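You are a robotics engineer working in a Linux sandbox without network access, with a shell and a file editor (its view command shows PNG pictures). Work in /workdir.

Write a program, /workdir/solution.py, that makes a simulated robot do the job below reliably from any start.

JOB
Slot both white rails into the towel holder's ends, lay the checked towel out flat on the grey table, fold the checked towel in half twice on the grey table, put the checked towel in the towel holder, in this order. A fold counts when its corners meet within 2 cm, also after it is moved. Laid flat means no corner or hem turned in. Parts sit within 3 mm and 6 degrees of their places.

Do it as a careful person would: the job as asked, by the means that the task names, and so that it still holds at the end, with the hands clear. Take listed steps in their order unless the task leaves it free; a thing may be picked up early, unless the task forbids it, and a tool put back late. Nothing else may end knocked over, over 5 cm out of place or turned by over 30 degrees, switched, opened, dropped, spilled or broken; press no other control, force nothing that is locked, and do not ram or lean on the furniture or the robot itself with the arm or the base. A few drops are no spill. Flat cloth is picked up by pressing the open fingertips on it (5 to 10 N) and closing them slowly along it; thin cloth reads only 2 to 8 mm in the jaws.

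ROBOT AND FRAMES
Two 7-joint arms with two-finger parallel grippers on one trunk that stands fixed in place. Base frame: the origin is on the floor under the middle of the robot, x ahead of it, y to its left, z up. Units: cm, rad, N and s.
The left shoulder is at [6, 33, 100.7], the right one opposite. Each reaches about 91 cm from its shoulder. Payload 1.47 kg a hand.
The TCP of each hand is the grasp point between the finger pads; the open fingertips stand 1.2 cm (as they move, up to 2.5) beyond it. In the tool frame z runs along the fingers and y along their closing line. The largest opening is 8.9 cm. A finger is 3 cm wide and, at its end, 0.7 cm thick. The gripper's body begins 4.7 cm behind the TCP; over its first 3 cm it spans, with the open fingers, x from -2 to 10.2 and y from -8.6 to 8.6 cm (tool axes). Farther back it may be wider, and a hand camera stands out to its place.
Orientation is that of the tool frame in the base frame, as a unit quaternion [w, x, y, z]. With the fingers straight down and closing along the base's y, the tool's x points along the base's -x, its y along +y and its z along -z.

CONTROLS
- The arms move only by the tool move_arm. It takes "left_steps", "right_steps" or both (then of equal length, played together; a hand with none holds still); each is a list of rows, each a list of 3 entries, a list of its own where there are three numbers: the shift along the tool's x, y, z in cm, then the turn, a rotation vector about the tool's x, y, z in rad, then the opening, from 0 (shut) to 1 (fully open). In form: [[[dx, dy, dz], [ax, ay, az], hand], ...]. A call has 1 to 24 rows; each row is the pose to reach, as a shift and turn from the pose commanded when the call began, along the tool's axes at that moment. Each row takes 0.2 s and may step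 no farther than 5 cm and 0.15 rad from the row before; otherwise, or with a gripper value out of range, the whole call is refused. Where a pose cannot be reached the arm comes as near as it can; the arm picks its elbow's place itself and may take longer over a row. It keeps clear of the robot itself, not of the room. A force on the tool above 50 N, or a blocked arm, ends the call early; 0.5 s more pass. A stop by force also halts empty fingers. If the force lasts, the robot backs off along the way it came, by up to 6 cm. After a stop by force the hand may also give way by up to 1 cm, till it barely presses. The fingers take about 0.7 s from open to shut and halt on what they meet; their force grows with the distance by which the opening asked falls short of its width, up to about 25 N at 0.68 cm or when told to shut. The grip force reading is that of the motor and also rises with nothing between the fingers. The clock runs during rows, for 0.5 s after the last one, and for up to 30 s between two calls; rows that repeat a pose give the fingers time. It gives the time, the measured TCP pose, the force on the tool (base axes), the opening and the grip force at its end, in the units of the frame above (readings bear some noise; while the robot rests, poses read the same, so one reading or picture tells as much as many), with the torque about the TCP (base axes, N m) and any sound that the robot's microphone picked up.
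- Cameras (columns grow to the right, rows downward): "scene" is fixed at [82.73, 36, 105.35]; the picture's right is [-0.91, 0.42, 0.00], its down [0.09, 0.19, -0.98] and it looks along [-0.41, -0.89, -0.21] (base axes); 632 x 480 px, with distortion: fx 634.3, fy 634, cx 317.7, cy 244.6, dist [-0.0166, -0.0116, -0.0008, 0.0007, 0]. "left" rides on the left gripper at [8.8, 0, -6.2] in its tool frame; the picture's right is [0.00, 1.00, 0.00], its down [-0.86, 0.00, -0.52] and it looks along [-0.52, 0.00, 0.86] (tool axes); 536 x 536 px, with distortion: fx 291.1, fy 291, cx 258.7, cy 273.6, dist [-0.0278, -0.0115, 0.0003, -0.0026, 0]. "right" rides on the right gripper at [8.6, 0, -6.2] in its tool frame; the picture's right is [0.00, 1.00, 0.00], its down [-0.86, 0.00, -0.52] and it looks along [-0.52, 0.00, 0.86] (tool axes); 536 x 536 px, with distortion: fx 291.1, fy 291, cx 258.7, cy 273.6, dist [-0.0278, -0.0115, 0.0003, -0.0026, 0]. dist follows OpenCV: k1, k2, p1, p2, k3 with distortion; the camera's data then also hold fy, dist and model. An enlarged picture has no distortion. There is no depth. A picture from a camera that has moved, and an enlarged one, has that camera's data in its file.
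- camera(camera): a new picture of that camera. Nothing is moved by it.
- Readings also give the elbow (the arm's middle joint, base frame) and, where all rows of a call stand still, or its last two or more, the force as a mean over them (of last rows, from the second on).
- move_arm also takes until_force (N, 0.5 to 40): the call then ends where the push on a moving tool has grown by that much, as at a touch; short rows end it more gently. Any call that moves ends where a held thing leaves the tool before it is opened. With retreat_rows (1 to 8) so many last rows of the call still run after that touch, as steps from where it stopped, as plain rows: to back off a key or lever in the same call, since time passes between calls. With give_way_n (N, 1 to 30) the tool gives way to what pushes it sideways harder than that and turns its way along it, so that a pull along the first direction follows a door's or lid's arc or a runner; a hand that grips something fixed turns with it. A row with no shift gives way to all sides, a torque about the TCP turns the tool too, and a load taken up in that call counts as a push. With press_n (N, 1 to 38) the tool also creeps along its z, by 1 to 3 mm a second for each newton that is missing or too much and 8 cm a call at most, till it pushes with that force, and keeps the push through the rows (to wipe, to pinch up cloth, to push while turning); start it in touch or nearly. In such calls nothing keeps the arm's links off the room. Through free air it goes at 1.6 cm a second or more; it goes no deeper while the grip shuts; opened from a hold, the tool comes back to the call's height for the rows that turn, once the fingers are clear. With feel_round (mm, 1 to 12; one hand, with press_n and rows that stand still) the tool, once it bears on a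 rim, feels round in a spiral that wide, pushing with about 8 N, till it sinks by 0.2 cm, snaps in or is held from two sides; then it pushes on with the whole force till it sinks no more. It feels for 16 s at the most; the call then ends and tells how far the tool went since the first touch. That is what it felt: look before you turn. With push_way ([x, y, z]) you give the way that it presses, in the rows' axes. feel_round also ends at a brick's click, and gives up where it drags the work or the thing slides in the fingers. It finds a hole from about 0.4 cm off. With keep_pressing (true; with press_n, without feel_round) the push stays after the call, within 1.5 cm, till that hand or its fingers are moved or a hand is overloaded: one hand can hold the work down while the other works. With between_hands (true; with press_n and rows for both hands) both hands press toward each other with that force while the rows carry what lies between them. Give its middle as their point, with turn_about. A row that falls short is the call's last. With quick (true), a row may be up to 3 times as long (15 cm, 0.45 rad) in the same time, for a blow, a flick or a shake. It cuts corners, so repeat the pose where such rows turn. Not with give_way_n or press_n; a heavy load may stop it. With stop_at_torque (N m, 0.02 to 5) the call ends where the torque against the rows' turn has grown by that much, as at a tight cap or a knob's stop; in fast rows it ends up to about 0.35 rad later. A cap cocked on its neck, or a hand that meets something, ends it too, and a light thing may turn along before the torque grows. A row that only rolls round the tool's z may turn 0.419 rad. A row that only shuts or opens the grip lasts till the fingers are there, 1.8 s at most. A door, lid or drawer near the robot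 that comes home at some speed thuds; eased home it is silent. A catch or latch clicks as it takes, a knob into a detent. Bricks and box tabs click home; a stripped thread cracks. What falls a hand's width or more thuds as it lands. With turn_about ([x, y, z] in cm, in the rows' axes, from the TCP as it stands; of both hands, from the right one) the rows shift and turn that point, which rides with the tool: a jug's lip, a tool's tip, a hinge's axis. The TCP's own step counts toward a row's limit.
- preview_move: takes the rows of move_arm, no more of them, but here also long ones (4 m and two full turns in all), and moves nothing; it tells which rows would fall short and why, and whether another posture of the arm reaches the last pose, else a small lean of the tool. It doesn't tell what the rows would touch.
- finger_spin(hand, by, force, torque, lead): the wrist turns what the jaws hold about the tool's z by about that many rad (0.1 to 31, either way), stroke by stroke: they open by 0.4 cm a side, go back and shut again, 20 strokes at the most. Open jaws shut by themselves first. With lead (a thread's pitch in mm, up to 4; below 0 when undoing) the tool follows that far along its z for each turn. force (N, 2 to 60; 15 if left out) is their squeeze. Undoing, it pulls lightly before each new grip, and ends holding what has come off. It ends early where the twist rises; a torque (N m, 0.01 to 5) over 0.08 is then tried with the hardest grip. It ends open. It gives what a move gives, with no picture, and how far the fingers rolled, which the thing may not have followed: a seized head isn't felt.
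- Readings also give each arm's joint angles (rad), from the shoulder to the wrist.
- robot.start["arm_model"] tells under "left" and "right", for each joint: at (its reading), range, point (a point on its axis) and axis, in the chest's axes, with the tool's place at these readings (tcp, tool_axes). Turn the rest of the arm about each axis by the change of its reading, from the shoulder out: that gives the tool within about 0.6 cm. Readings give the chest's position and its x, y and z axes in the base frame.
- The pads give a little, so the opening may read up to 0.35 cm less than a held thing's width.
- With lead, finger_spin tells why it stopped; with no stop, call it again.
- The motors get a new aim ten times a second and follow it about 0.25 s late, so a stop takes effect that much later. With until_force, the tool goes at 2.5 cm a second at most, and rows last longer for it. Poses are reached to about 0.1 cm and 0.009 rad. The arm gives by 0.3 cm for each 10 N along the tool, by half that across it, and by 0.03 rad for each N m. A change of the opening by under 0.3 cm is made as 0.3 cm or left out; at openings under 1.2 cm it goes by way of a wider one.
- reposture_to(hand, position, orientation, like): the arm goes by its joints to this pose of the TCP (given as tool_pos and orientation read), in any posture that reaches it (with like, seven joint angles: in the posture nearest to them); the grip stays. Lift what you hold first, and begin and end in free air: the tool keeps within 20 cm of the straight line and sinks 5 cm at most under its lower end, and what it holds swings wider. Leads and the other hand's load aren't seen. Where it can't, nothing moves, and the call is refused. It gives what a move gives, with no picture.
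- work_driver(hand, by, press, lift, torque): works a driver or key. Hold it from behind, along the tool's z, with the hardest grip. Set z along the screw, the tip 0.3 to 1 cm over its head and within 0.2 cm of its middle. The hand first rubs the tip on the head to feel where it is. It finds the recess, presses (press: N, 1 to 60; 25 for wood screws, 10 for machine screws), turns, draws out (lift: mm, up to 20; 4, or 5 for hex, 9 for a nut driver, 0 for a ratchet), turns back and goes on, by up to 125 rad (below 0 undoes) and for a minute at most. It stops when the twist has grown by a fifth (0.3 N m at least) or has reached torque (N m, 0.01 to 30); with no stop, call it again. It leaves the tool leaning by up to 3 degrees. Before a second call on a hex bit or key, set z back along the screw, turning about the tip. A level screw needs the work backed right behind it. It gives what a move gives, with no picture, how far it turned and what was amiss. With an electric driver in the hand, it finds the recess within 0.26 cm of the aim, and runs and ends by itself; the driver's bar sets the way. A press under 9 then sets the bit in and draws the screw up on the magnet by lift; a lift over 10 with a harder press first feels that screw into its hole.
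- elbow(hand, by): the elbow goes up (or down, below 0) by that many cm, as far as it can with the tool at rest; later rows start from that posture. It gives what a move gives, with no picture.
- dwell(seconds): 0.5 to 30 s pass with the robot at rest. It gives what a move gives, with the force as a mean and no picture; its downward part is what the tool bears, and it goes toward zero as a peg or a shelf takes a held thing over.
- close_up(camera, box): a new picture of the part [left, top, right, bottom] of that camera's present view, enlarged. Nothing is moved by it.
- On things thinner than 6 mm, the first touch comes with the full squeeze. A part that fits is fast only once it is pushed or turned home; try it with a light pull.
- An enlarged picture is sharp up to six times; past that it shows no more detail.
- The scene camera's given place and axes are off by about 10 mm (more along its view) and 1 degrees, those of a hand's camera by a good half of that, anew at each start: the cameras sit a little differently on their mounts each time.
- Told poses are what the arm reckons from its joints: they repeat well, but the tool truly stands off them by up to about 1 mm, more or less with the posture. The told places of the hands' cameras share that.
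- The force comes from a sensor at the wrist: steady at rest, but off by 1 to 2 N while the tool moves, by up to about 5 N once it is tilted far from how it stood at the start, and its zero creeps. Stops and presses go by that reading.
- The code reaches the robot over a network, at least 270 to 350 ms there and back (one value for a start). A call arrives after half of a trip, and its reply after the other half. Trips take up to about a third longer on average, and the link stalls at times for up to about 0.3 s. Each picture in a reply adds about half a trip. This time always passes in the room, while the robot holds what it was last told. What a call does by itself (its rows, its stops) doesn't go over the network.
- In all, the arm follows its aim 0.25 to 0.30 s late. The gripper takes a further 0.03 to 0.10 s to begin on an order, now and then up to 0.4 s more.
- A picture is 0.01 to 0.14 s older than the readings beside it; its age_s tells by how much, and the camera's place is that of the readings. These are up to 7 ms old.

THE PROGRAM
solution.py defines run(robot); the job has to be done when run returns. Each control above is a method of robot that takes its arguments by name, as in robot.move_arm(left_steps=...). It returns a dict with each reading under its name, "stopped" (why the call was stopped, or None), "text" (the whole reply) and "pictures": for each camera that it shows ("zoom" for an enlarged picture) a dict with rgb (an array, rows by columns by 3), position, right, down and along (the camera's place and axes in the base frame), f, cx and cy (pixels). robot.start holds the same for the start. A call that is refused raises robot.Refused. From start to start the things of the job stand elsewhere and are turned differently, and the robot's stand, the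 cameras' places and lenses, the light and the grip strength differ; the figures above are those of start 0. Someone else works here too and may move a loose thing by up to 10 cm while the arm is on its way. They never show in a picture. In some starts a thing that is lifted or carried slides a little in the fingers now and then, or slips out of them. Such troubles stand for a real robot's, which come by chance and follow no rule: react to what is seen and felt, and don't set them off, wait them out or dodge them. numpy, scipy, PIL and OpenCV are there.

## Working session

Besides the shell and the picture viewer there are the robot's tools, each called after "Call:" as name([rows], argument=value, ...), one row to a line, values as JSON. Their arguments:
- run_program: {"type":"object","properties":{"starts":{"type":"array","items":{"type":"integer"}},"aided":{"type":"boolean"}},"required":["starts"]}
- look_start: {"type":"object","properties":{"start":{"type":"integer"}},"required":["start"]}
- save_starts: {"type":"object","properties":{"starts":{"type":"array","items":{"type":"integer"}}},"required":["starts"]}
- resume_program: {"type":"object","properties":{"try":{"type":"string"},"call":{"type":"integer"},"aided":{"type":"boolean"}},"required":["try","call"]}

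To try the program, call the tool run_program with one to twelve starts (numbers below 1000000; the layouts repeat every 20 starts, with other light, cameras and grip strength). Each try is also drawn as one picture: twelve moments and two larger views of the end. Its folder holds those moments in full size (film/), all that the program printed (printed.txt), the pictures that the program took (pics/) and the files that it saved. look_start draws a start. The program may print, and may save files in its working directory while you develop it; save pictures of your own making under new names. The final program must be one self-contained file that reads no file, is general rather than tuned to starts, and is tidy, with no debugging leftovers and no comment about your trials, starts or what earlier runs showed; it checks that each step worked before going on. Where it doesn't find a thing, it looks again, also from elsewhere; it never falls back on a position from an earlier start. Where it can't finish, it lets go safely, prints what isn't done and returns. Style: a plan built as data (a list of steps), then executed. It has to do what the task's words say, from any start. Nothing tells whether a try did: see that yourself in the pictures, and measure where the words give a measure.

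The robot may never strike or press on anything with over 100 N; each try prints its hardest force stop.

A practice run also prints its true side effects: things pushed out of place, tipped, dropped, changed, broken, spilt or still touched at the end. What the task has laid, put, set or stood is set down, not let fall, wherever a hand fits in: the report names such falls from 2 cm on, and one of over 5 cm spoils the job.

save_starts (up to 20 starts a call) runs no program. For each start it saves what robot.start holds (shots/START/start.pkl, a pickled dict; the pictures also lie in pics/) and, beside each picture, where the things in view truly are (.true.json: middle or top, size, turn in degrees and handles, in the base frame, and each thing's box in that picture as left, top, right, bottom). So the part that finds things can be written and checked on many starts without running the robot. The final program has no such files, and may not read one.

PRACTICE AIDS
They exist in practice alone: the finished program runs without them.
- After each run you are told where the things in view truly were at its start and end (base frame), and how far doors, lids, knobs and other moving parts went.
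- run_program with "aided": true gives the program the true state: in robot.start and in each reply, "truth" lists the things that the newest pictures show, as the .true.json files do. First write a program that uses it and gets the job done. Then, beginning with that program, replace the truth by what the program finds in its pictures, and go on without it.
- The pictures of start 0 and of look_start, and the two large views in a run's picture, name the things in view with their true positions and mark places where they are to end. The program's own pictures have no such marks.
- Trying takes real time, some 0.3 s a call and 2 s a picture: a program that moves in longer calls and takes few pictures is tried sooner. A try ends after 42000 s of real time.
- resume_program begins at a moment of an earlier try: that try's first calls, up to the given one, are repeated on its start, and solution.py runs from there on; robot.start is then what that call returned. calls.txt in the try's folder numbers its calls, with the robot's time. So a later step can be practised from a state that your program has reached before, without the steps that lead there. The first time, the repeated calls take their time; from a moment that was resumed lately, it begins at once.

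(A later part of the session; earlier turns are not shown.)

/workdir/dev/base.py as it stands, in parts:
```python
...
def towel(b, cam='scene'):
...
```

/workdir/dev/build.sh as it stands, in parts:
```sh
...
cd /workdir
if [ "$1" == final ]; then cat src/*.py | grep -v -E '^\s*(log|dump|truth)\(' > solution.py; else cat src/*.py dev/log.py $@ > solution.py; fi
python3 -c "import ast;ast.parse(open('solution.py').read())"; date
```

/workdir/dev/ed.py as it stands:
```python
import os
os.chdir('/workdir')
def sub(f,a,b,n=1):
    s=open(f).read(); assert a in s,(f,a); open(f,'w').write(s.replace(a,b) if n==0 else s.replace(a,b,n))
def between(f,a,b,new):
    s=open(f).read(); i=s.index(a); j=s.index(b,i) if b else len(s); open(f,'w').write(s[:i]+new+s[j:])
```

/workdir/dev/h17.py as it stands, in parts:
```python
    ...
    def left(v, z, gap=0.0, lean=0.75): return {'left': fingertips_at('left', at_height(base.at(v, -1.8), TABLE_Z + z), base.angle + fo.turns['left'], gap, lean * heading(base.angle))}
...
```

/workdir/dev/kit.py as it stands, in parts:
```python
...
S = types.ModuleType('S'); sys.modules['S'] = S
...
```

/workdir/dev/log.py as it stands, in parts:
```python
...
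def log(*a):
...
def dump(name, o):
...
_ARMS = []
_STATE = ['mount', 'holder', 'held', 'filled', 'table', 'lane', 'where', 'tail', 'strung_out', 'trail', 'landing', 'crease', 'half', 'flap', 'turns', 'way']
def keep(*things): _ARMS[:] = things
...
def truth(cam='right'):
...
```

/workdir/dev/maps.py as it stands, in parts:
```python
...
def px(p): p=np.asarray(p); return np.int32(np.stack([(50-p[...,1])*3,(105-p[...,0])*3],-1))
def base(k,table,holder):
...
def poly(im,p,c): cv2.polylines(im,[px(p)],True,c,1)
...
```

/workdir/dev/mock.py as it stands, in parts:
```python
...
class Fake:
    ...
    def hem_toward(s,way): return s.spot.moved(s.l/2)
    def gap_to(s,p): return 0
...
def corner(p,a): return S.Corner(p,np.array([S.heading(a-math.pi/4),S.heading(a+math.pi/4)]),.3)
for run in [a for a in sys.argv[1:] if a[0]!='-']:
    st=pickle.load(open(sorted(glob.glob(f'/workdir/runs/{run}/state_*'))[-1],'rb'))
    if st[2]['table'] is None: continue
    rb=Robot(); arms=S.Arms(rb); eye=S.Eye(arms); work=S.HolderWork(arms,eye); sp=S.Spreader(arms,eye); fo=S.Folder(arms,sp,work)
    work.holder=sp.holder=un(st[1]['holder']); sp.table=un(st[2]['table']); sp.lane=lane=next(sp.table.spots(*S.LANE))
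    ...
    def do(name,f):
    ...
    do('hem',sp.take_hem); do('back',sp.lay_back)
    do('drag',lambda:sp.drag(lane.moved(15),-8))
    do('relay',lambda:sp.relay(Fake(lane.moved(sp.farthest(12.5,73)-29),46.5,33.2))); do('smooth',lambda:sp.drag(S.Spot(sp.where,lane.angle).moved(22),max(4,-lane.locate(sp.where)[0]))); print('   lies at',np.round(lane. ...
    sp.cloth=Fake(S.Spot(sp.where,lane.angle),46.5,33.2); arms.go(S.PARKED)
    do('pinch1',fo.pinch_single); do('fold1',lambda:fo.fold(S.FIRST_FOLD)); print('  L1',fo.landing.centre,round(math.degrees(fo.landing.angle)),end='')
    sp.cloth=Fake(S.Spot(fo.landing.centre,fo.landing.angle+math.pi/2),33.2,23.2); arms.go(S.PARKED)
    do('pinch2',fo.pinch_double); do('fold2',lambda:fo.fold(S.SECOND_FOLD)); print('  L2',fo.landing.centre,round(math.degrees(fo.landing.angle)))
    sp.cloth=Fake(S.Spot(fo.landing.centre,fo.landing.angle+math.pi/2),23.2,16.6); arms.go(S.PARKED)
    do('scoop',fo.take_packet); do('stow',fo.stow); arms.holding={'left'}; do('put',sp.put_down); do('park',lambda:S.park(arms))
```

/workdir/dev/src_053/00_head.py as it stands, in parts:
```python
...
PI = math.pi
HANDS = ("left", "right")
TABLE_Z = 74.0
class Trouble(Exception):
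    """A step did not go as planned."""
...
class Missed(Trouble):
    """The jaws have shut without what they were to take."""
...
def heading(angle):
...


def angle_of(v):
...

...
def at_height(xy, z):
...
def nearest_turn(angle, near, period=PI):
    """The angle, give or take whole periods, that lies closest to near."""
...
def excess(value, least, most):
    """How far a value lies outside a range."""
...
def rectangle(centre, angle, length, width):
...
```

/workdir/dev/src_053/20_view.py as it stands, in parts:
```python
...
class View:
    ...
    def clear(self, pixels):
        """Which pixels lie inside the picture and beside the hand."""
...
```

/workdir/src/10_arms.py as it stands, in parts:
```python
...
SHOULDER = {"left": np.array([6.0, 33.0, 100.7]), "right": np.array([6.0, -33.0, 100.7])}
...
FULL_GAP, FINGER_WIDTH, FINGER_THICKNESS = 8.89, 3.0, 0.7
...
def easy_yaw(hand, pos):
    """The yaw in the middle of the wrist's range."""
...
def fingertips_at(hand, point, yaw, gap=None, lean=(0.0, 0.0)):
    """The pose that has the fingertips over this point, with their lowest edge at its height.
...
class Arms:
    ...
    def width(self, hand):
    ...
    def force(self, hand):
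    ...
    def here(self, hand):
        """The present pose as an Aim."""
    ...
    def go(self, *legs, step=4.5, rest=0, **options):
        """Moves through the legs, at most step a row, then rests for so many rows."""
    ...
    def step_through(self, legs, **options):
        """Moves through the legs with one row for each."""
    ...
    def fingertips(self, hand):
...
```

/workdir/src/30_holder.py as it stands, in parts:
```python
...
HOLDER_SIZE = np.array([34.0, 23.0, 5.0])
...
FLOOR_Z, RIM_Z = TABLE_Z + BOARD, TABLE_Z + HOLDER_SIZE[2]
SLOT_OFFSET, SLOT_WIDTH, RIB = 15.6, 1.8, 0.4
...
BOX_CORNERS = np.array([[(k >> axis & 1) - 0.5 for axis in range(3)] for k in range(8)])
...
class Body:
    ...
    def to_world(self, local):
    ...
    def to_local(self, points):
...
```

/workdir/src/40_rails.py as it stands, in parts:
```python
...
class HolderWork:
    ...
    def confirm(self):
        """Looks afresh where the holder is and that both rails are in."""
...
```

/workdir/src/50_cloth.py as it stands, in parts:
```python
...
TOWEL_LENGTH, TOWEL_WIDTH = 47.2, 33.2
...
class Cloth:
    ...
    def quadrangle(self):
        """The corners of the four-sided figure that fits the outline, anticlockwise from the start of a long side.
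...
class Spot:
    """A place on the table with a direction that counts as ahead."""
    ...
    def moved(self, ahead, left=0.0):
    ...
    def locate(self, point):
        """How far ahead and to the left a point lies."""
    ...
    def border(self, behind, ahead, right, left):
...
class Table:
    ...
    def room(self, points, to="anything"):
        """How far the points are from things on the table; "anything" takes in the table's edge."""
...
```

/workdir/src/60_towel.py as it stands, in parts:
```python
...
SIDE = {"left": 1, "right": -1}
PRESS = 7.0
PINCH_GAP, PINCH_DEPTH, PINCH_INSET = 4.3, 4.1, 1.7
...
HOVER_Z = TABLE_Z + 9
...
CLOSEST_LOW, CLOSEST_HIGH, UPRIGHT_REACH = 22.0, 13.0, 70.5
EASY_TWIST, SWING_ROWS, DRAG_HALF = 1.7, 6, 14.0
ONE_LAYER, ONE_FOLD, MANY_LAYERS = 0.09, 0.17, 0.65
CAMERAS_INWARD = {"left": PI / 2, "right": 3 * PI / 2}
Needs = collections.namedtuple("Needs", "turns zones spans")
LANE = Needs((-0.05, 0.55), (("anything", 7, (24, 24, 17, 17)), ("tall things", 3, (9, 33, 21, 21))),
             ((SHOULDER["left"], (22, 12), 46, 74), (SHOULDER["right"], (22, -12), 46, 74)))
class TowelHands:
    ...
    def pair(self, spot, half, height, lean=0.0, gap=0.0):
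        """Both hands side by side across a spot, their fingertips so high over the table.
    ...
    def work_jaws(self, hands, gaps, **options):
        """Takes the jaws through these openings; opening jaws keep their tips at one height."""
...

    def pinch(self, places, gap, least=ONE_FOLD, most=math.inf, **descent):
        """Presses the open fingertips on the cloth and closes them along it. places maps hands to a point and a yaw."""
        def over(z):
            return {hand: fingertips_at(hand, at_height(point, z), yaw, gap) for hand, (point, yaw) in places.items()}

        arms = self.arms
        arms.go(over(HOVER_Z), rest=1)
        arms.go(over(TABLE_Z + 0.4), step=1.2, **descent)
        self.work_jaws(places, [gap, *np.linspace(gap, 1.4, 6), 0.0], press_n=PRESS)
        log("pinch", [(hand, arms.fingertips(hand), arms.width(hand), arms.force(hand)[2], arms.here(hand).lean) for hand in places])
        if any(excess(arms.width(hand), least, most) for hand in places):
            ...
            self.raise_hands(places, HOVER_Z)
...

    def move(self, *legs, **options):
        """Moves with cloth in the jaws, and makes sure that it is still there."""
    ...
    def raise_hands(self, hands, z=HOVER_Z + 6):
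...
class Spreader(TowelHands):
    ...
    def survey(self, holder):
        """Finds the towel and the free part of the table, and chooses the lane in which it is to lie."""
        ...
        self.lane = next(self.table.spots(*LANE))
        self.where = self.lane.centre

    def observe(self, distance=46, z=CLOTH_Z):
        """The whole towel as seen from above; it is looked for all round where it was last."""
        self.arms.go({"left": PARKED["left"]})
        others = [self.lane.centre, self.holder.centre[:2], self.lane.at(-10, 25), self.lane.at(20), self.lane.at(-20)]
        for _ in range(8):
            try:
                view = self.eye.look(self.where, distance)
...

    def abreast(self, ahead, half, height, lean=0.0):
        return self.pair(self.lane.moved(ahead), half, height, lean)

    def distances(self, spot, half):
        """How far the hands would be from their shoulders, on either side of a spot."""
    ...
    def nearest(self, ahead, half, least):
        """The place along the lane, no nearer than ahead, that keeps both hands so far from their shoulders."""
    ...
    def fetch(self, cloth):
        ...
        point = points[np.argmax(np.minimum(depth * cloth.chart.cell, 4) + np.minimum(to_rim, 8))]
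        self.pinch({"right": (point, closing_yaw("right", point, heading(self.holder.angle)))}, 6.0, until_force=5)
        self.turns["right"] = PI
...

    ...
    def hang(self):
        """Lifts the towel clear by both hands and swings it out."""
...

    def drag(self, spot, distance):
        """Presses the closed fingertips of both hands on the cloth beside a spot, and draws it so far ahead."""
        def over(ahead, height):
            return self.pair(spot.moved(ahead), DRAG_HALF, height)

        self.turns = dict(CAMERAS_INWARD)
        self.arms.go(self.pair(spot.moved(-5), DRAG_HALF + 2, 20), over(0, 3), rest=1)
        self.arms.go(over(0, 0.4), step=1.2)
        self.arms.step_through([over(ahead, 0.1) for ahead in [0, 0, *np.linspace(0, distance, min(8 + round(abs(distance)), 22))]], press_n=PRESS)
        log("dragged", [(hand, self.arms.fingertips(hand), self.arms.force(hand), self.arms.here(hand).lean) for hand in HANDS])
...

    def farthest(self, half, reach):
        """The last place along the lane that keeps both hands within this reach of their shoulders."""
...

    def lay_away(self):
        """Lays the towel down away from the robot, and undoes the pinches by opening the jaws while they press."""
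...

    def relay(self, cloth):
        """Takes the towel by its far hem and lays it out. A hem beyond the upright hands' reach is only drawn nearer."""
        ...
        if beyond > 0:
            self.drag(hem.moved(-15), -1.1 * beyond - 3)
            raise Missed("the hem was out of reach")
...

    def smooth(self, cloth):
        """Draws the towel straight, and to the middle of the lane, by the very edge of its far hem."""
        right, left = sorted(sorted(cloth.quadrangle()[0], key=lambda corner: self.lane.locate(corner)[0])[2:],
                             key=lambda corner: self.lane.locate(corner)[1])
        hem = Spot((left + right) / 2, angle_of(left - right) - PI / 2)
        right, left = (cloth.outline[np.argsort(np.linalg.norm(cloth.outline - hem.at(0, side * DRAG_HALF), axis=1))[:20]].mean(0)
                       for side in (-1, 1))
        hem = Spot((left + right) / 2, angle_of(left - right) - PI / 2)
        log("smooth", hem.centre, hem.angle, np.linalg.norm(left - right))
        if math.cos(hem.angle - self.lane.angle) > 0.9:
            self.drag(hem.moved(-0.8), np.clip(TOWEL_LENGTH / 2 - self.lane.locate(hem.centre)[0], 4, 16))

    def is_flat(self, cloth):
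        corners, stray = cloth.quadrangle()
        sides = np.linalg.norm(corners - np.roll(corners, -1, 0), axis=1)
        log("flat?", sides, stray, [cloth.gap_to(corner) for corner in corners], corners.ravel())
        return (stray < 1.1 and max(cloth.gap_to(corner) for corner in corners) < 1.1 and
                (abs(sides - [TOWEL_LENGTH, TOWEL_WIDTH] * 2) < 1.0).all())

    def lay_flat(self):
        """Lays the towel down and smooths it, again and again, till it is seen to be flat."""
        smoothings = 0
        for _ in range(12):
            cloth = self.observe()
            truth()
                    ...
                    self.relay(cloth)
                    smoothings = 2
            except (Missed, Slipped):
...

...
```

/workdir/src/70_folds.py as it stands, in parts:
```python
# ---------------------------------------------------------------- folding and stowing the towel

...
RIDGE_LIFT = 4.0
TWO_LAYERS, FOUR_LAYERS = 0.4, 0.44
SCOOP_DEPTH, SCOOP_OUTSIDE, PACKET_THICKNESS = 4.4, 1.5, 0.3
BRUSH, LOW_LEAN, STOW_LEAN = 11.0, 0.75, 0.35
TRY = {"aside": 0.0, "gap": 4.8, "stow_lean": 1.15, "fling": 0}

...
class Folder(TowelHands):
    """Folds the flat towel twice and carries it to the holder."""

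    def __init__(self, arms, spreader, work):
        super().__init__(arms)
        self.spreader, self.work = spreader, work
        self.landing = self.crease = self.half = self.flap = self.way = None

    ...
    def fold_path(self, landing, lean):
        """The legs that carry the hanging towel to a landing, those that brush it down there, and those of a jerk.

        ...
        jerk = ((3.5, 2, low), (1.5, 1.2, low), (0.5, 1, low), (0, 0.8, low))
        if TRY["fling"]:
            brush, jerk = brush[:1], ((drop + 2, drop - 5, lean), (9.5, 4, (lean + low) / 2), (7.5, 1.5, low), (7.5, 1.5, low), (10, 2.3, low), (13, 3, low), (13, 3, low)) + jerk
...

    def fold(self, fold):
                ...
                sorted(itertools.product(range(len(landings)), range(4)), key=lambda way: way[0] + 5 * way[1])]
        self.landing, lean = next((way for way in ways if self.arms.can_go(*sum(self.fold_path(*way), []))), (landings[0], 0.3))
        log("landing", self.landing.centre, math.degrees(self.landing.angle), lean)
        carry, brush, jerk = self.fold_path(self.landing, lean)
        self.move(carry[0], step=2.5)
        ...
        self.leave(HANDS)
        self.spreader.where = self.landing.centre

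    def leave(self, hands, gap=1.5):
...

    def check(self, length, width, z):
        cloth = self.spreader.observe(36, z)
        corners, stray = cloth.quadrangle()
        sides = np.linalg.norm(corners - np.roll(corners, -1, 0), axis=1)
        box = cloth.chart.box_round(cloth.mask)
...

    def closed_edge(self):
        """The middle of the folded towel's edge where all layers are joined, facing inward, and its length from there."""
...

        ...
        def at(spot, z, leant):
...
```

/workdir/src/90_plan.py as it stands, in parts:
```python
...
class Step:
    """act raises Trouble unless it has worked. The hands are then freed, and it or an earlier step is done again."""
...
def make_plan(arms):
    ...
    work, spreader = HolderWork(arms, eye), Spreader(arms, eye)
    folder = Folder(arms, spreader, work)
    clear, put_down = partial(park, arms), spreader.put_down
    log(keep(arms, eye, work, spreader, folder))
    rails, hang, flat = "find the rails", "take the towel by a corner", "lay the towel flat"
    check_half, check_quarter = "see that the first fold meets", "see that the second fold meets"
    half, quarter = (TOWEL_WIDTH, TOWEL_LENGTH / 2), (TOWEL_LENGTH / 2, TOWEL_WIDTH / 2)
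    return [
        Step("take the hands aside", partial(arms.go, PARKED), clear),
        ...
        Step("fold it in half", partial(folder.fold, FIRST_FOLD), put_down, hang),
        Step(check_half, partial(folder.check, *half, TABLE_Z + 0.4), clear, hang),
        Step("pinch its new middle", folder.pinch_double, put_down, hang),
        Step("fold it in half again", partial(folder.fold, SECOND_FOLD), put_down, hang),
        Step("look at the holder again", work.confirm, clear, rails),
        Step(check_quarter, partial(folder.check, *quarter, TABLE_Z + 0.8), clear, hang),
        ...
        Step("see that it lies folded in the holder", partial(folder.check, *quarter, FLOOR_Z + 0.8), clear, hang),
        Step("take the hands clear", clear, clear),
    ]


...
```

View /workdir/runs/059_start204/film.png

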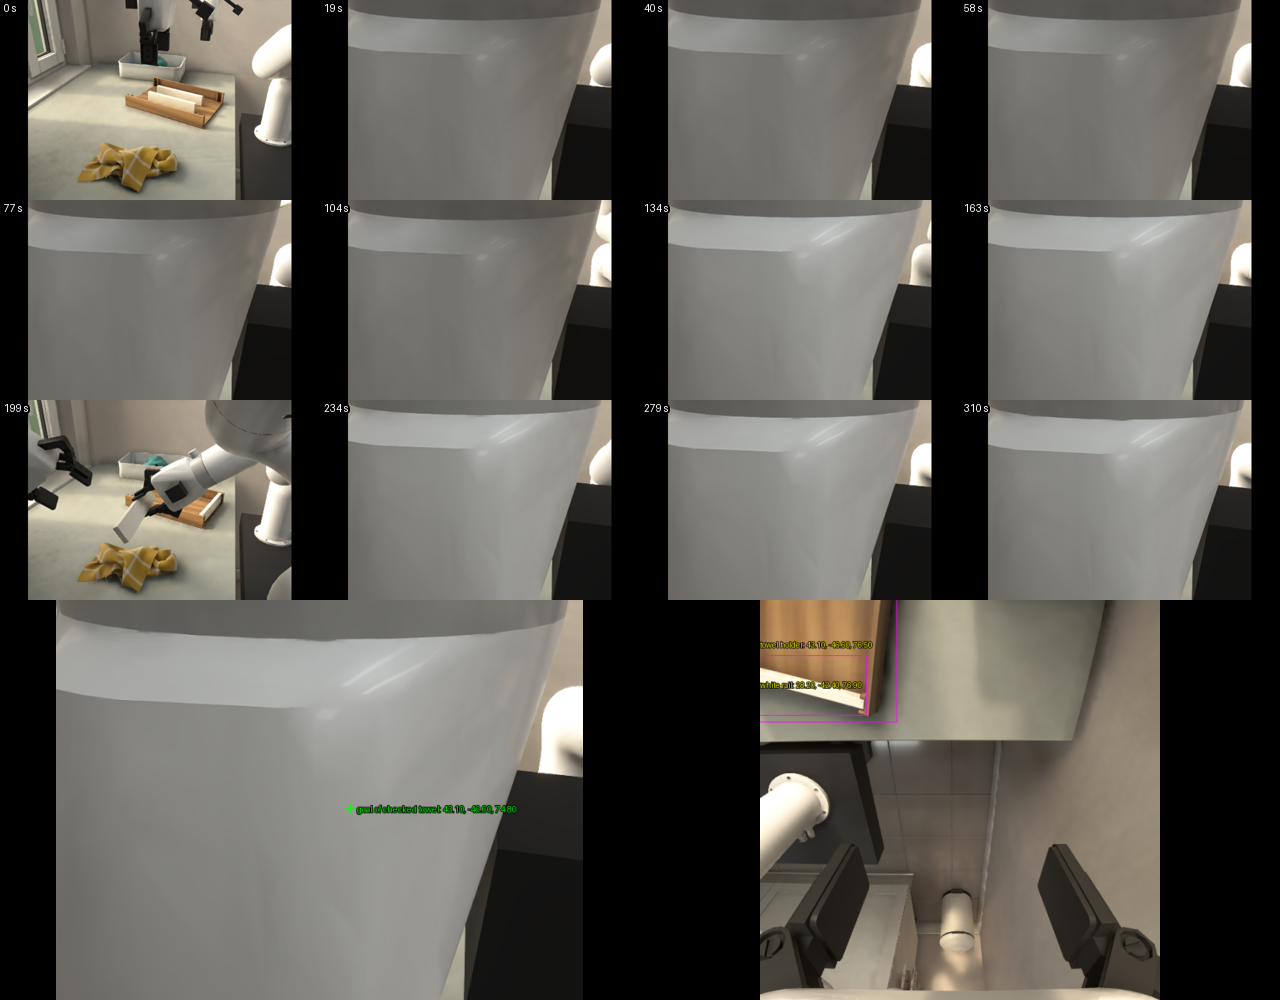

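```bash
cd /workdir && cat > src/80_stow.py <<'E'
# ---------------------------------------------------------------- putting the folded towel in the holder

PACKET_LENGTH, PACKET_WIDTH, PACKET_THICKNESS = TOWEL_LENGTH / 2, TOWEL_WIDTH / 2, 0.3
SLIDE_PRESS, SLIDE_LEAD, GATE_GAP = 4.0, 3.5, 4.2
SCOOP_DEPTH, SCOOP_OUTSIDE, FOUR_LAYERS = 4.4, 1.5, 0.36
TOW_HEIGHT, TOW_LEAN, TOW_LENGTH = 9.0, -0.15, 12.0
TAIL_HOME, TAIL_RADIUS = 7.6, 8.0


def packet_border(spot):
    return spot.border(PACKET_LENGTH / 2, PACKET_LENGTH / 2, PACKET_WIDTH / 2, PACKET_WIDTH / 2)


def handier_turn(spots):
    """How far the right wrist must twist to close the jaws along each of these spots, and its yaw against them."""
    return min((max(abs(nearest_turn(spot.angle + turn - easy_yaw("right", spot.centre), 0, 2 * PI)) for spot in spots), turn)
               for turn in (PI / 2, -PI / 2))


@dataclass
class Route:
    """How the folded towel is towed to its home: it comes in askew by bend, and its tail follows an arc."""
    home: Spot
    bend: float

    def tail(self, share):
        """Where the part that trails on the ground is, with this share of the bend still to go."""
        bend = share * self.bend
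        return Spot(self.home.at(TAIL_HOME + TAIL_RADIUS * abs(math.sin(bend)), math.copysign(TAIL_RADIUS * (1 - math.cos(bend)), bend)),
                    self.home.angle + bend)

    def gate(self):
        """Where the towel lies before the holder when the tow begins."""
        entry = self.tail(1)
        rim = max(entry.locate(corner)[0] for corner in rectangle(self.home.centre, self.home.angle, *HOLDER_SIZE[:2]))
        return entry.moved(rim + GATE_GAP + PACKET_LENGTH / 2)

    def tow(self):
        """The hand's places on the way, each with a height and a lean."""
        end = self.home.moved(SCOOP_DEPTH - PACKET_LENGTH / 2)
        return ([(self.tail(1).moved(-3), TOW_HEIGHT, TOW_LEAN)] +
                [(self.tail(share).moved(share - 1 - TOW_LENGTH), TOW_HEIGHT - 2 + 2 * share, TOW_LEAN) for share in np.linspace(1, 0, 6)] +
                [(end.moved(0.3), 3.0, 0.0), (end.moved(-0.2), 1.5, 0.0)])


class Stower(TowelHands):
    """Tows the folded towel into the holder. Its loose end never hangs, so that its layers stay as they are.

    Its spots face from the towel's closed edge, where all layers are joined, to that loose end.
    """

    def __init__(self, arms, folder, work):
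        super().__init__(arms)
        self.folder, self.spreader, self.work = folder, folder.spreader, work
        self.route = None

    def confirm_holder(self):
        self.work.confirm()
        self.spreader.follow(self.work.holder)

    def slide_path(self, gate):
        start = self.folder.packet
        swing = nearest_turn(gate.angle - start.angle, 0, 2 * PI)
        return [Spot(start.centre + share * (gate.centre - start.centre), start.angle + share * swing) for share in np.linspace(0, 1, 7)]

    def route_cost(self, route):
        table, gate = self.spreader.table, route.gate()
        path, edge = self.slide_path(gate), gate.moved(SCOOP_DEPTH / 2 - PACKET_LENGTH / 2)
        spans = [math.dist(point, SHOULDER["right"][:2]) for point in (gate.at(-SLIDE_LEAD), edge.centre)]
        twist = max(handier_turn(path)[0], handier_turn([edge] + [spot for spot, _, _ in route.tow()])[0])
        crowded = max(max(1 - table.room(packet_border(spot), "low things").min(),
                          -table.room(spot.moved(-SLIDE_LEAD).border(9, 9, 11, 11), "tall things").min(), 0) for spot in path[1:])
        return (3 * route.bend**2 + excess(np.array(spans), 25, UPRIGHT_REACH - 1).max()**2 / 2 + 20 * max(twist - 2.2, 0) + 5 * crowded +
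                max(1 - table.room(packet_border(gate)).min(), 0)**2 / 4)

    def slide(self, gate):
        """Presses the open fingertips on the towel, and slides it over the table to the gate."""
        arms, path = self.arms, self.slide_path(gate)
        turn = handier_turn(path)[1]

        def over(spot, z):
            return {"right": fingertips_at("right", at_height(spot.at(-SLIDE_LEAD), z), spot.angle + turn, FULL_GAP)}

        arms.go(over(path[0], HOVER_Z), rest=1)
        self.descend(over(path[0], TABLE_Z + 1.0))
        arms.step_through([over(path[0], TABLE_Z + 0.6)] * 4, press_n=SLIDE_PRESS)
        arms.go(*[over(spot, arms.fingertips("right")[2]) for spot in path[1:]], step=1.5, press_n=SLIDE_PRESS)
        log("slid", arms.fingertips("right"), arms.force("right"), arms.here("right").lean)
        self.raise_hands(["right"])
        self.spreader.where, self.folder.packet = gate.centre, gate

    def line_up(self):
        """Chooses the route into the holder, and slides the towel till it is seen to lie at its gate."""
        holder = self.work.holder
        self.route = min((Route(Spot(holder.centre[:2], holder.angle + half_turns * PI), bend)
                          for half_turns in (0, 1) for bend in np.linspace(-1.5, 1.5, 61)), key=self.route_cost)
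        gate = self.route.gate()
        log("route", self.route.home.centre, math.degrees(self.route.home.angle), self.route.bend, gate.centre, self.route_cost(self.route))
        for _ in range(4):
            packet = self.folder.packet
            log("at gate?", gate.locate(packet.centre), nearest_turn(packet.angle - gate.angle, 0, 2 * PI))
            if math.dist(packet.centre, gate.centre) < 1.2 and math.cos(packet.angle - gate.angle) > 0.995:
                return
            self.slide(gate)
            self.folder.check_quarter()
        raise Trouble("the folded towel does not follow the hand")

    def scoop(self):
        """Gathers all layers at the closed edge into the right hand: one finger pins them, the other comes from outside."""
        arms, wide, edge = self.arms, SCOOP_DEPTH + SCOOP_OUTSIDE, self.folder.packet.moved(-PACKET_LENGTH / 2)
        self.turns["right"] = turn = handier_turn([edge] + [spot for spot, _, _ in self.route.tow()])[1]

        def pose(gap, z):
            """The hand tilts so that the outer finger is on the table while the inner one is on the cloth."""
            thickness = np.interp(gap, [2, wide - 1.5], [PACKET_THICKNESS + 0.15, PACKET_THICKNESS])
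            return {"right": fingertips_at("right", at_height(edge.at(SCOOP_DEPTH - gap / 2), z), edge.angle + turn, gap,
                                           math.asin(thickness / (gap + FINGER_THICKNESS)) * heading(edge.angle))}

        arms.go(pose(wide, HOVER_Z), rest=1)
        self.descend(pose(wide, TABLE_Z + 0.4))
        arms.step_through([pose(gap, TABLE_Z) for gap in [wide] * 4 + [*np.linspace(wide, 1.3, 13)[1:]]], press_n=PRESS)
        log("scooping", arms.fingertips("right"), arms.width("right"), arms.force("right"), arms.here("right").lean)
        self.work_jaws(["right"], [0.0], press_n=PRESS)
        log("scoop", arms.fingertips("right"), arms.width("right"))
        truth('scene')
        if arms.width("right") < FOUR_LAYERS:
            self.let_go(edge.moved(SCOOP_DEPTH), 0.5)
            raise Missed("the jaws did not catch all layers of the folded towel")
        arms.holding.add("right")

    def towing(self, spot, height, lean=0.0, gap=0.0):
        return {"right": fingertips_at("right", at_height(spot.centre, TABLE_Z + height), spot.angle + self.turns["right"], gap,
                                       lean * heading(spot.angle))}

    def let_go(self, spot, height):
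        """Opens the jaws with the inner finger standing still, so that the gathered edge unrolls."""
        self.arms.holding.clear()
        self.arms.step_through([self.towing(spot.moved(-gap / 2), height, gap=gap) for gap in [*np.linspace(1.3, 4.8, 6), 4.8, 4.8]])
        self.raise_hands(["right"])

    def tow(self):
        grip, path = self.folder.packet.moved(SCOOP_DEPTH - PACKET_LENGTH / 2), self.route.tow()
        self.move(self.towing(grip.moved(-0.3), 3), self.towing(grip.moved(-3), TOW_HEIGHT, TOW_LEAN), step=1.5, rest=1)
        truth('scene')
        self.move(*[self.towing(*place) for place in path[:2]], step=1.5)
        truth('scene')
        self.move(*[self.towing(*place) for place in path[2:]], step=1.4, rest=1)
        log("stow force", self.arms.force("right"))
        truth('scene')
        self.let_go(*path[-1][:2])
        self.spreader.where, self.folder.packet = self.route.home.centre, self.route.home

    def check(self):
        """Sees that the towel lies inside the holder, still folded."""
        self.folder.check_quarter(FLOOR_Z)
        log("in holder", self.route.home.locate(self.folder.packet.centre), self.folder.packet.angle - self.route.home.angle)
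        corners = at_height(self.spreader.cloth.quadrangle()[0], FLOOR_Z)
        if (abs(self.work.holder.to_local(corners)[:, :2]) > [SLOT_OFFSET, HOLDER_SIZE[1] / 2]).any():
            raise Trouble("the towel is not wholly inside the holder")


E
PYTHONPATH=dev python3 - <<'E'
from ed import *
import re
f='src/70_folds.py'; s=open(f).read()
s=s[:s.index('    def closed_edge(self):')].rstrip('\n')+'\n\n\n'
s=s.replace("folding and stowing the towel","folding the towel")
s=s.replace('''TWO_LAYERS, FOUR_LAYERS = 0.4, 0.44
SCOOP_DEPTH, SCOOP_OUTSIDE, PACKET_THICKNESS = 4.4, 1.5, 0.3
BRUSH, LOW_LEAN, STOW_LEAN = 11.0, 0.75, 0.35
TRY = {"aside": 0.0, "gap": 4.8, "stow_lean": 1.15, "fling": 0}''','''TWO_LAYERS = 0.4
BRUSH, LOW_LEAN = 11.0, 0.75
TRY = {"gap": 4.8, "fling": 1}''')
s=s.replace('''    """Folds the flat towel twice and carries it to the holder."""

    def __init__(self, arms, spreader, work):
        super().__init__(arms)
        self.spreader, self.work = spreader, work
        self.landing = self.crease = self.half = self.flap = self.way = None''','''    """Folds the flat towel. packet is where it lies after a fold, facing along the crease to the left."""

    def __init__(self, arms, spreader):
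        super().__init__(arms)
        self.spreader = spreader
        self.packet = self.crease = self.half = self.flap = None''')
s=s.replace('if TRY["fling"]:','if TRY["fling"] or self.flap < 20:')
s=s.replace('''self.landing, lean = next''','''landing, lean = next''').replace('self.landing.centre, math.degrees(self.landing.angle)','landing.centre, math.degrees(landing.angle)').replace('self.fold_path(self.landing, lean)','self.fold_path(landing, lean)')
s=s.replace('''        self.spreader.where = self.landing.centre
''','''        self.spreader.where, self.packet = landing.centre, Spot(landing.centre, landing.angle + PI / 2)
''')
s=s.replace('''    def check(self, length, width, z):
        cloth = self.spreader.observe(36, z)
        corners, stray = cloth.quadrangle()
''','''    def check_half(self):
        self.check(TOWEL_WIDTH, TOWEL_LENGTH / 2, 36, TABLE_Z + 0.4)

    def check_quarter(self, ground=TABLE_Z):
        self.check(TOWEL_LENGTH / 2, TOWEL_WIDTH / 2, 30, ground + 0.8)

    def check(self, length, width, distance, z):
        cloth = self.spreader.observe(distance, z)
        corners, stray = cloth.quadrangle()
        self.packet = Spot(corners.mean(0), nearest_turn(angle_of((corners[[0, 3]] - corners[[1, 2]]).sum(0)), self.packet.angle))
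        dump("packet", self.packet)
''')
open(f,'w').write(s)

f='src/90_plan.py'
sub(f,'''    folder = Folder(arms, spreader, work)
''','''    folder = Folder(arms, spreader)
    stower = Stower(arms, folder, work)
''')
sub(f,'log(keep(arms, eye, work, spreader, folder))','log(keep(arms, eye, work, spreader, folder, stower))')
sub(f,'''    half, quarter = (TOWEL_WIDTH, TOWEL_LENGTH / 2), (TOWEL_LENGTH / 2, TOWEL_WIDTH / 2)
''','')
sub(f,'partial(folder.check, *half, TABLE_Z + 0.4)','folder.check_half')
s=open(f).read()
a=s.index('        Step("look at the holder again"'); b=s.index('        Step("take the hands clear"')
s=s[:a]+'''        Step("look at the holder again", stower.confirm_holder, clear, rails),
        Step(check_quarter, folder.check_quarter, clear, hang),
        Step("slide the folded towel up to the holder", stower.line_up, clear, check_quarter),
        Step("gather its closed edge", stower.scoop, clear, check_quarter),
        Step("draw it into the holder", stower.tow, put_down, check_quarter),
        Step("see that it lies folded in the holder", stower.check, clear, hang),
'''+s[b:]
open(f,'w').write(s)

f='src/60_towel.py'
sub(f,'''LANE = Needs((-0.05, 0.55), (("anything", 7, (24, 24, 17, 17)), ("tall things", 3, (9, 33, 21, 21))),''',
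 '''LANE = Needs((-0.05, 0.55), (("anything", 5, (24, 24, 17, 17)), ("low things", 6, (24, 24, 17, 17)), ("tall things", 2, (9, 28, 19, 19))),''')
sub(f,'''    def pinch(self, places, gap, least=ONE_FOLD, most=math.inf, **descent):''','''    def descend(self, leg, ground=TABLE_Z):
        """Lowers the hands to the cloth; they stop where they meet something."""
        if not self.arms.go(leg, step=1.2, until_force=8) and max(self.arms.fingertips(hand)[2] for hand in leg) > ground + 3:
            self.raise_hands(leg)
            raise Missed("the fingers met something on their way to the towel")

    def pinch(self, places, gap, least=ONE_FOLD, most=math.inf, ground=TABLE_Z):''')
sub(f,'''        arms.go(over(TABLE_Z + 0.4), step=1.2, **descent)''','''        self.descend(over(TABLE_Z + 0.4), ground)''')
sub(f,'6.0, until_force=5)','6.0, ground=RIM_Z)')
sub(f,'''        self.where = self.lane.centre

    def observe''','''        self.where = self.lane.centre

    def follow(self, holder):
        """Surveys the table afresh if the holder has been moved."""
        if np.linalg.norm(holder.to_world(BOX_CORNERS * HOLDER_SIZE)[:, None] - self.holder.to_world(BOX_CORNERS * HOLDER_SIZE), axis=2).min(1).max() > 1.5:
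            self.survey(holder)

    def observe''')
sub(f,'''    def drag(self, spot, distance):
        """Presses the closed fingertips of both hands on the cloth beside a spot, and draws it so far ahead."""
        def over(ahead, height):
            return self.pair(spot.moved(ahead), DRAG_HALF, height)

        self.turns = dict(CAMERAS_INWARD)
        self.arms.go(self.pair(spot.moved(-5), DRAG_HALF + 2, 20), over(0, 3), rest=1)
        self.arms.go(over(0, 0.4), step=1.2)
''','''    def drag(self, spot, half, distance):
        """Presses the closed fingertips of both hands on the cloth beside a spot, and draws it so far ahead."""
        def over(ahead, height):
            return self.pair(spot.moved(ahead), half, height)

        self.turns = dict(CAMERAS_INWARD if half > 12 else CAMERAS_OUTWARD)
        self.arms.go(self.pair(spot.moved(-5), 16, 20), over(0, 7), rest=1)
        self.descend(over(0, 0.4))
''')
sub(f,'''CAMERAS_INWARD = {"left": PI / 2, "right": 3 * PI / 2}
''','''CAMERAS_INWARD, CAMERAS_OUTWARD = {"left": PI / 2, "right": 3 * PI / 2}, {"left": 3 * PI / 2, "right": PI / 2}
''')
sub(f,'self.drag(hem.moved(-15), -1.1 * beyond - 3)','self.drag(hem.moved(-15), 12.5, -1.1 * beyond - 3)')
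E
grep -n "DRAG_HALF" src/*.py
```

```text
src/60_towel.py:10:EASY_TWIST, SWING_ROWS, DRAG_HALF = 1.7, 6, 14.0
src/60_towel.py:360:        right, left = (cloth.outline[np.argsort(np.linalg.norm(cloth.outline - hem.at(0, side * DRAG_HALF), axis=1))[:20]].mean(0)
```

```bash
cd /workdir && PYTHONPATH=dev python3 - <<'E'
from ed import *
f='src/60_towel.py'
sub(f,'''CAMERAS_INWARD, CAMERAS_OUTWARD = {"left": PI / 2, "right": 3 * PI / 2}, {"left": 3 * PI / 2, "right": PI / 2}
''','''CAMERAS_INWARD = {"left": PI / 2, "right": 3 * PI / 2}
''')
s=open(f).read()
a=s.index('    def drag(self'); b=s.index('    def farthest')
s=s[:a]+'''    def drag(self, spot, half, distance, hands=HANDS):
        """Presses the closed fingertips on the cloth beside a spot, and draws it so far ahead."""
        def over(ahead, height, wider=0):
            return {hand: aim for hand, aim in self.pair(spot.moved(ahead), half + wider, height).items() if hand in hands}

        self.turns = dict(CAMERAS_INWARD)
        self.arms.go(over(-5, 20, 3), over(0, 7), rest=1)
        self.descend(over(0, 0.4))
        self.arms.step_through([over(ahead, 0.1) for ahead in [0, 0, *np.linspace(0, distance, min(8 + round(abs(distance)), 22))]], press_n=PRESS)
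        log("dragged", [(hand, self.arms.fingertips(hand), self.arms.force(hand), self.arms.here(hand).lean) for hand in hands])
        self.raise_hands(hands)
        self.where = self.where + distance * heading(spot.angle)

'''+s[b:]
a=s.index('    def smooth(self'); b=s.index('    def is_flat')
s=s[:a]+'''    def smooth(self, cloth):
        """Draws the towel straight, and to the middle of the lane, by the very edge of its far hem.

        Where a ridge keeps part of that hem back, one hand draws that part alone.
        """
        right, left = sorted(sorted(cloth.quadrangle()[0], key=lambda corner: self.lane.locate(corner)[0])[2:],
                             key=lambda corner: self.lane.locate(corner)[1])
        hem = Spot((left + right) / 2, angle_of(left - right) - PI / 2)
        right, *between, left = (cloth.outline[np.argsort(np.linalg.norm(cloth.outline - hem.at(0, aside), axis=1))[:20]].mean(0)
                                 for aside in np.linspace(-DRAG_HALF, DRAG_HALF, 9))
        hem = Spot((left + right) / 2, angle_of(left - right) - PI / 2)
        lagging = min(between, key=lambda point: hem.locate(point)[0])
        short = TOWEL_LENGTH / 2 - self.lane.locate(hem.centre)[0]
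        log("smooth", hem.centre, hem.angle, np.linalg.norm(left - right), short, hem.locate(lagging))
        if math.cos(hem.angle - self.lane.angle) < 0.9:
            return
        if hem.locate(lagging)[0] < -0.8 and short < 8:
            self.drag(Spot(lagging, hem.angle).moved(-0.8), 0, 1.2 - hem.locate(lagging)[0], ["right"])
        else:
            self.drag(hem.moved(-0.8), DRAG_HALF, np.clip(short, 3, 16))

'''+s[b:]
s=s.replace("smoothings = 2","smoothings = 3").replace("for _ in range(12):\n            cloth = self.observe()","for _ in range(14):\n            cloth = self.observe()")
a=s.index('    def relay(self'); b=s.index('    def smooth(self')
s=s[:a]+'''    def inset(self, cloth, hem, hand):
        """How far from the towel's side a hand pinches the hem: farther in if that corner is turned in or lies by something."""
        corner = hem.moved(0, SIDE[hand] * TOWEL_WIDTH / 2)
        for inset in PINCH_INSET + np.array([0, 2.7, 4.7])[int(cloth.gap_to(corner.centre) > 1.2):]:
            if self.table.room(corner.moved(-PINCH_DEPTH, -SIDE[hand] * inset).border(4, 4, 1.5, 1.5), "low things").min() > 0.9:
                break
        return inset

    def relay(self, cloth):
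        """Takes the towel by its far hem and lays it out. A hem beyond the upright hands' reach is only drawn nearer."""
        hem = cloth.hem_toward(heading(self.lane.angle))
        if hem is None:
            raise Trouble("the towel's far hem does not lie open")
        insets = {hand: self.inset(cloth, hem, hand) for hand in HANDS}
        aside = (insets["right"] - insets["left"]) / 2
        spot = hem.moved(-PINCH_DEPTH, aside)
        self.half, self.turns = (TOWEL_WIDTH - sum(insets.values())) / 2, dict(CAMERAS_INWARD)
        beyond = max(self.distances(spot, self.half)) - UPRIGHT_REACH
        log("relay", hem.centre, hem.angle, insets, beyond)
        if beyond > 0:
            self.drag(hem.moved(-15), DRAG_HALF - 1.5, -1.1 * beyond - 3)
            raise Missed("the hem was out of reach")
        self.arms.go(self.pair(spot.moved(-5), self.half + 2, 20, gap=PINCH_GAP))
        self.pinch({hand: (spot.at(0, SIDE[hand] * self.half), spot.angle + self.turns[hand]) for hand in HANDS}, PINCH_GAP)
        self.half -= 0.2
        self.move(self.pair(spot.moved(-5), self.half, 12), step=3)
        self.hang()
        self.lay_away(aside)

'''+s[b:]
a=s.index('    def lay_away(self'); b=s.index('    def inset(self')
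s=s[:a]+'''    def lay_away(self, aside):
        """Lays the towel down away from the robot, and undoes the pinches by opening the jaws while they press.

        aside is how far the middle between the hands lies to the left of the towel's.
        """
        def at(ahead, height, lean=0.0):
            return self.pair(self.lane.moved(ahead, aside), self.half, height, lean)

        start = self.nearest(-33, self.half, CLOSEST_HIGH)
        end = min(self.farthest(self.half, UPRIGHT_REACH - 2), max(start + 47, 15))
        self.move(at(start, 45), step=2, rest=3)
        self.move(at(start + 2, 42), at(start + 14, 36.5), at(end - 2, 3, 0.45), step=2.5)
        self.move(at(end, 0.5, 0.45), at(end, 0.4), step=0.8)
        truth('scene')
        self.arms.holding.clear()
        self.work_jaws(HANDS, [0.0] * 3 + [*np.linspace(1.4, PINCH_GAP + 0.5, 7), PINCH_GAP + 0.5], press_n=PRESS)
        self.raise_hands(HANDS)
        self.where = self.lane.at(end - 19)

'''+s[b:]
s=s.replace('''    def abreast(self, ahead, half, height, lean=0.0):
        return self.pair(self.lane.moved(ahead), half, height, lean)''','''    def abreast(self, ahead, half, height):
        return self.pair(self.lane.moved(ahead), half, height)''')
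open(f,'w').write(s)

f='dev/log.py'
sub(f,"'landing', 'crease'","'landing', 'packet', 'crease'")
f='dev/mock.py'
sub(f,"fo=S.Folder(arms,sp,work)","fo=S.Folder(arms,sp); so=S.Stower(arms,fo,work)")
sub(f,"sp.drag(lane.moved(15),-8)","sp.drag(lane.moved(15),12.5,-8)")
sub(f,".moved(22),max(4",".moved(22),14,max(4")
s=open(f).read().replace('fo.landing.centre,round(math.degrees(fo.landing.angle))','fo.packet.centre,round(math.degrees(fo.packet.angle))-90').replace('S.Spot(fo.landing.centre,fo.landing.angle+math.pi/2)','fo.packet')
s=s.replace("do('scoop',fo.take_packet); do('stow',fo.stow);","fo.check_quarter=lambda:None; start=fo.packet; do('line',so.line_up); r=so.route; print('   route',round(math.degrees(r.home.angle)),round(r.bend,2),r.gate().centre,'cost',round(so.route_cost(r),1),'room',sp.table.room(S.packet_border(r.gate())).min()); do('scoop',so.scoop); do('tow',so.tow); PLOTS.append((run,work.holder,sp.table,lane,start,r));")
s=s.replace("for run in [a","PLOTS=[]\nfor run in [a")
s+='''
import maps
ims=[]
for run,holder,table,lane,start,r in PLOTS:
    im=maps.base(int(run.split('start')[1])%20,table,holder)
    maps.poly(im,S.rectangle(lane.centre,lane.angle,47.5,33.3),(0,160,0)); maps.poly(im,S.packet_border(start),(255,0,255)); maps.poly(im,S.packet_border(r.gate()),(255,0,0))
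    cv2.polylines(im,[maps.px([r.gate().at(-7.4)]+[s.centre for s,_,_ in r.tow()])],False,(0,0,255),1); ims.append(im)
while len(ims)%5: ims.append(ims[0]*0)
cv2.imwrite('/workdir/tmp/m.png',np.vstack([np.hstack(ims[i:i+5]) for i in range(0,len(ims),5)]))
'''
open(f,'w').write(s)
E
bash dev/build.sh; python3 dev/undef.py; cd dev; time python3 mock.py 059_start200 059_start201 059_start202 059_start203 056_start164 057_start185 059_start206 059_start207 059_start208 059_start209 057_start190 059_start211 057_start192 059_start213 059_start214 057_start195 056_start177 053_start158 057_start199
```

```text
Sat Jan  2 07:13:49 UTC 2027
undefined set()
unused {'restore', 'peek'}
unknown attrs set()
059_start200 lane [ 58.   -10.17] 4 edge 29.0Traceback (most recent call last):
  File "/workdir/dev/mock.py", line 60, in <module>
    do('corner',lambda:sp.pinch_corner('left',lambda:[corner(lane.at(5,8),-2.5)],''))
    ~~^^^^^^^^^^^^^^^^^^^^^^^^^^^^^^^^^^^^^^^^^^^^^^^^^^^^^^^^^^^^^^^^^^^^^^^^^^^^^^^
  File "/workdir/dev/mock.py", line 58, in do
    t=rb.t; f()
            ~^^
  File "/workdir/dev/mock.py", line 60, in <lambda>
    do('corner',lambda:sp.pinch_corner('left',lambda:[corner(lane.at(5,8),-2.5)],''))
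                       ~~~~~~~~~~~~~~~^^^^^^^^^^^^^^^^^^^^^^^^^^^^^^^^^^^^^^^^^^^^^^
  File "src", line 1449, in pinch_corner
S.Trouble: the towel's corner cannot be pinched

real	0m2.157s
user	0m1.711s
sys	0m0.459s
```

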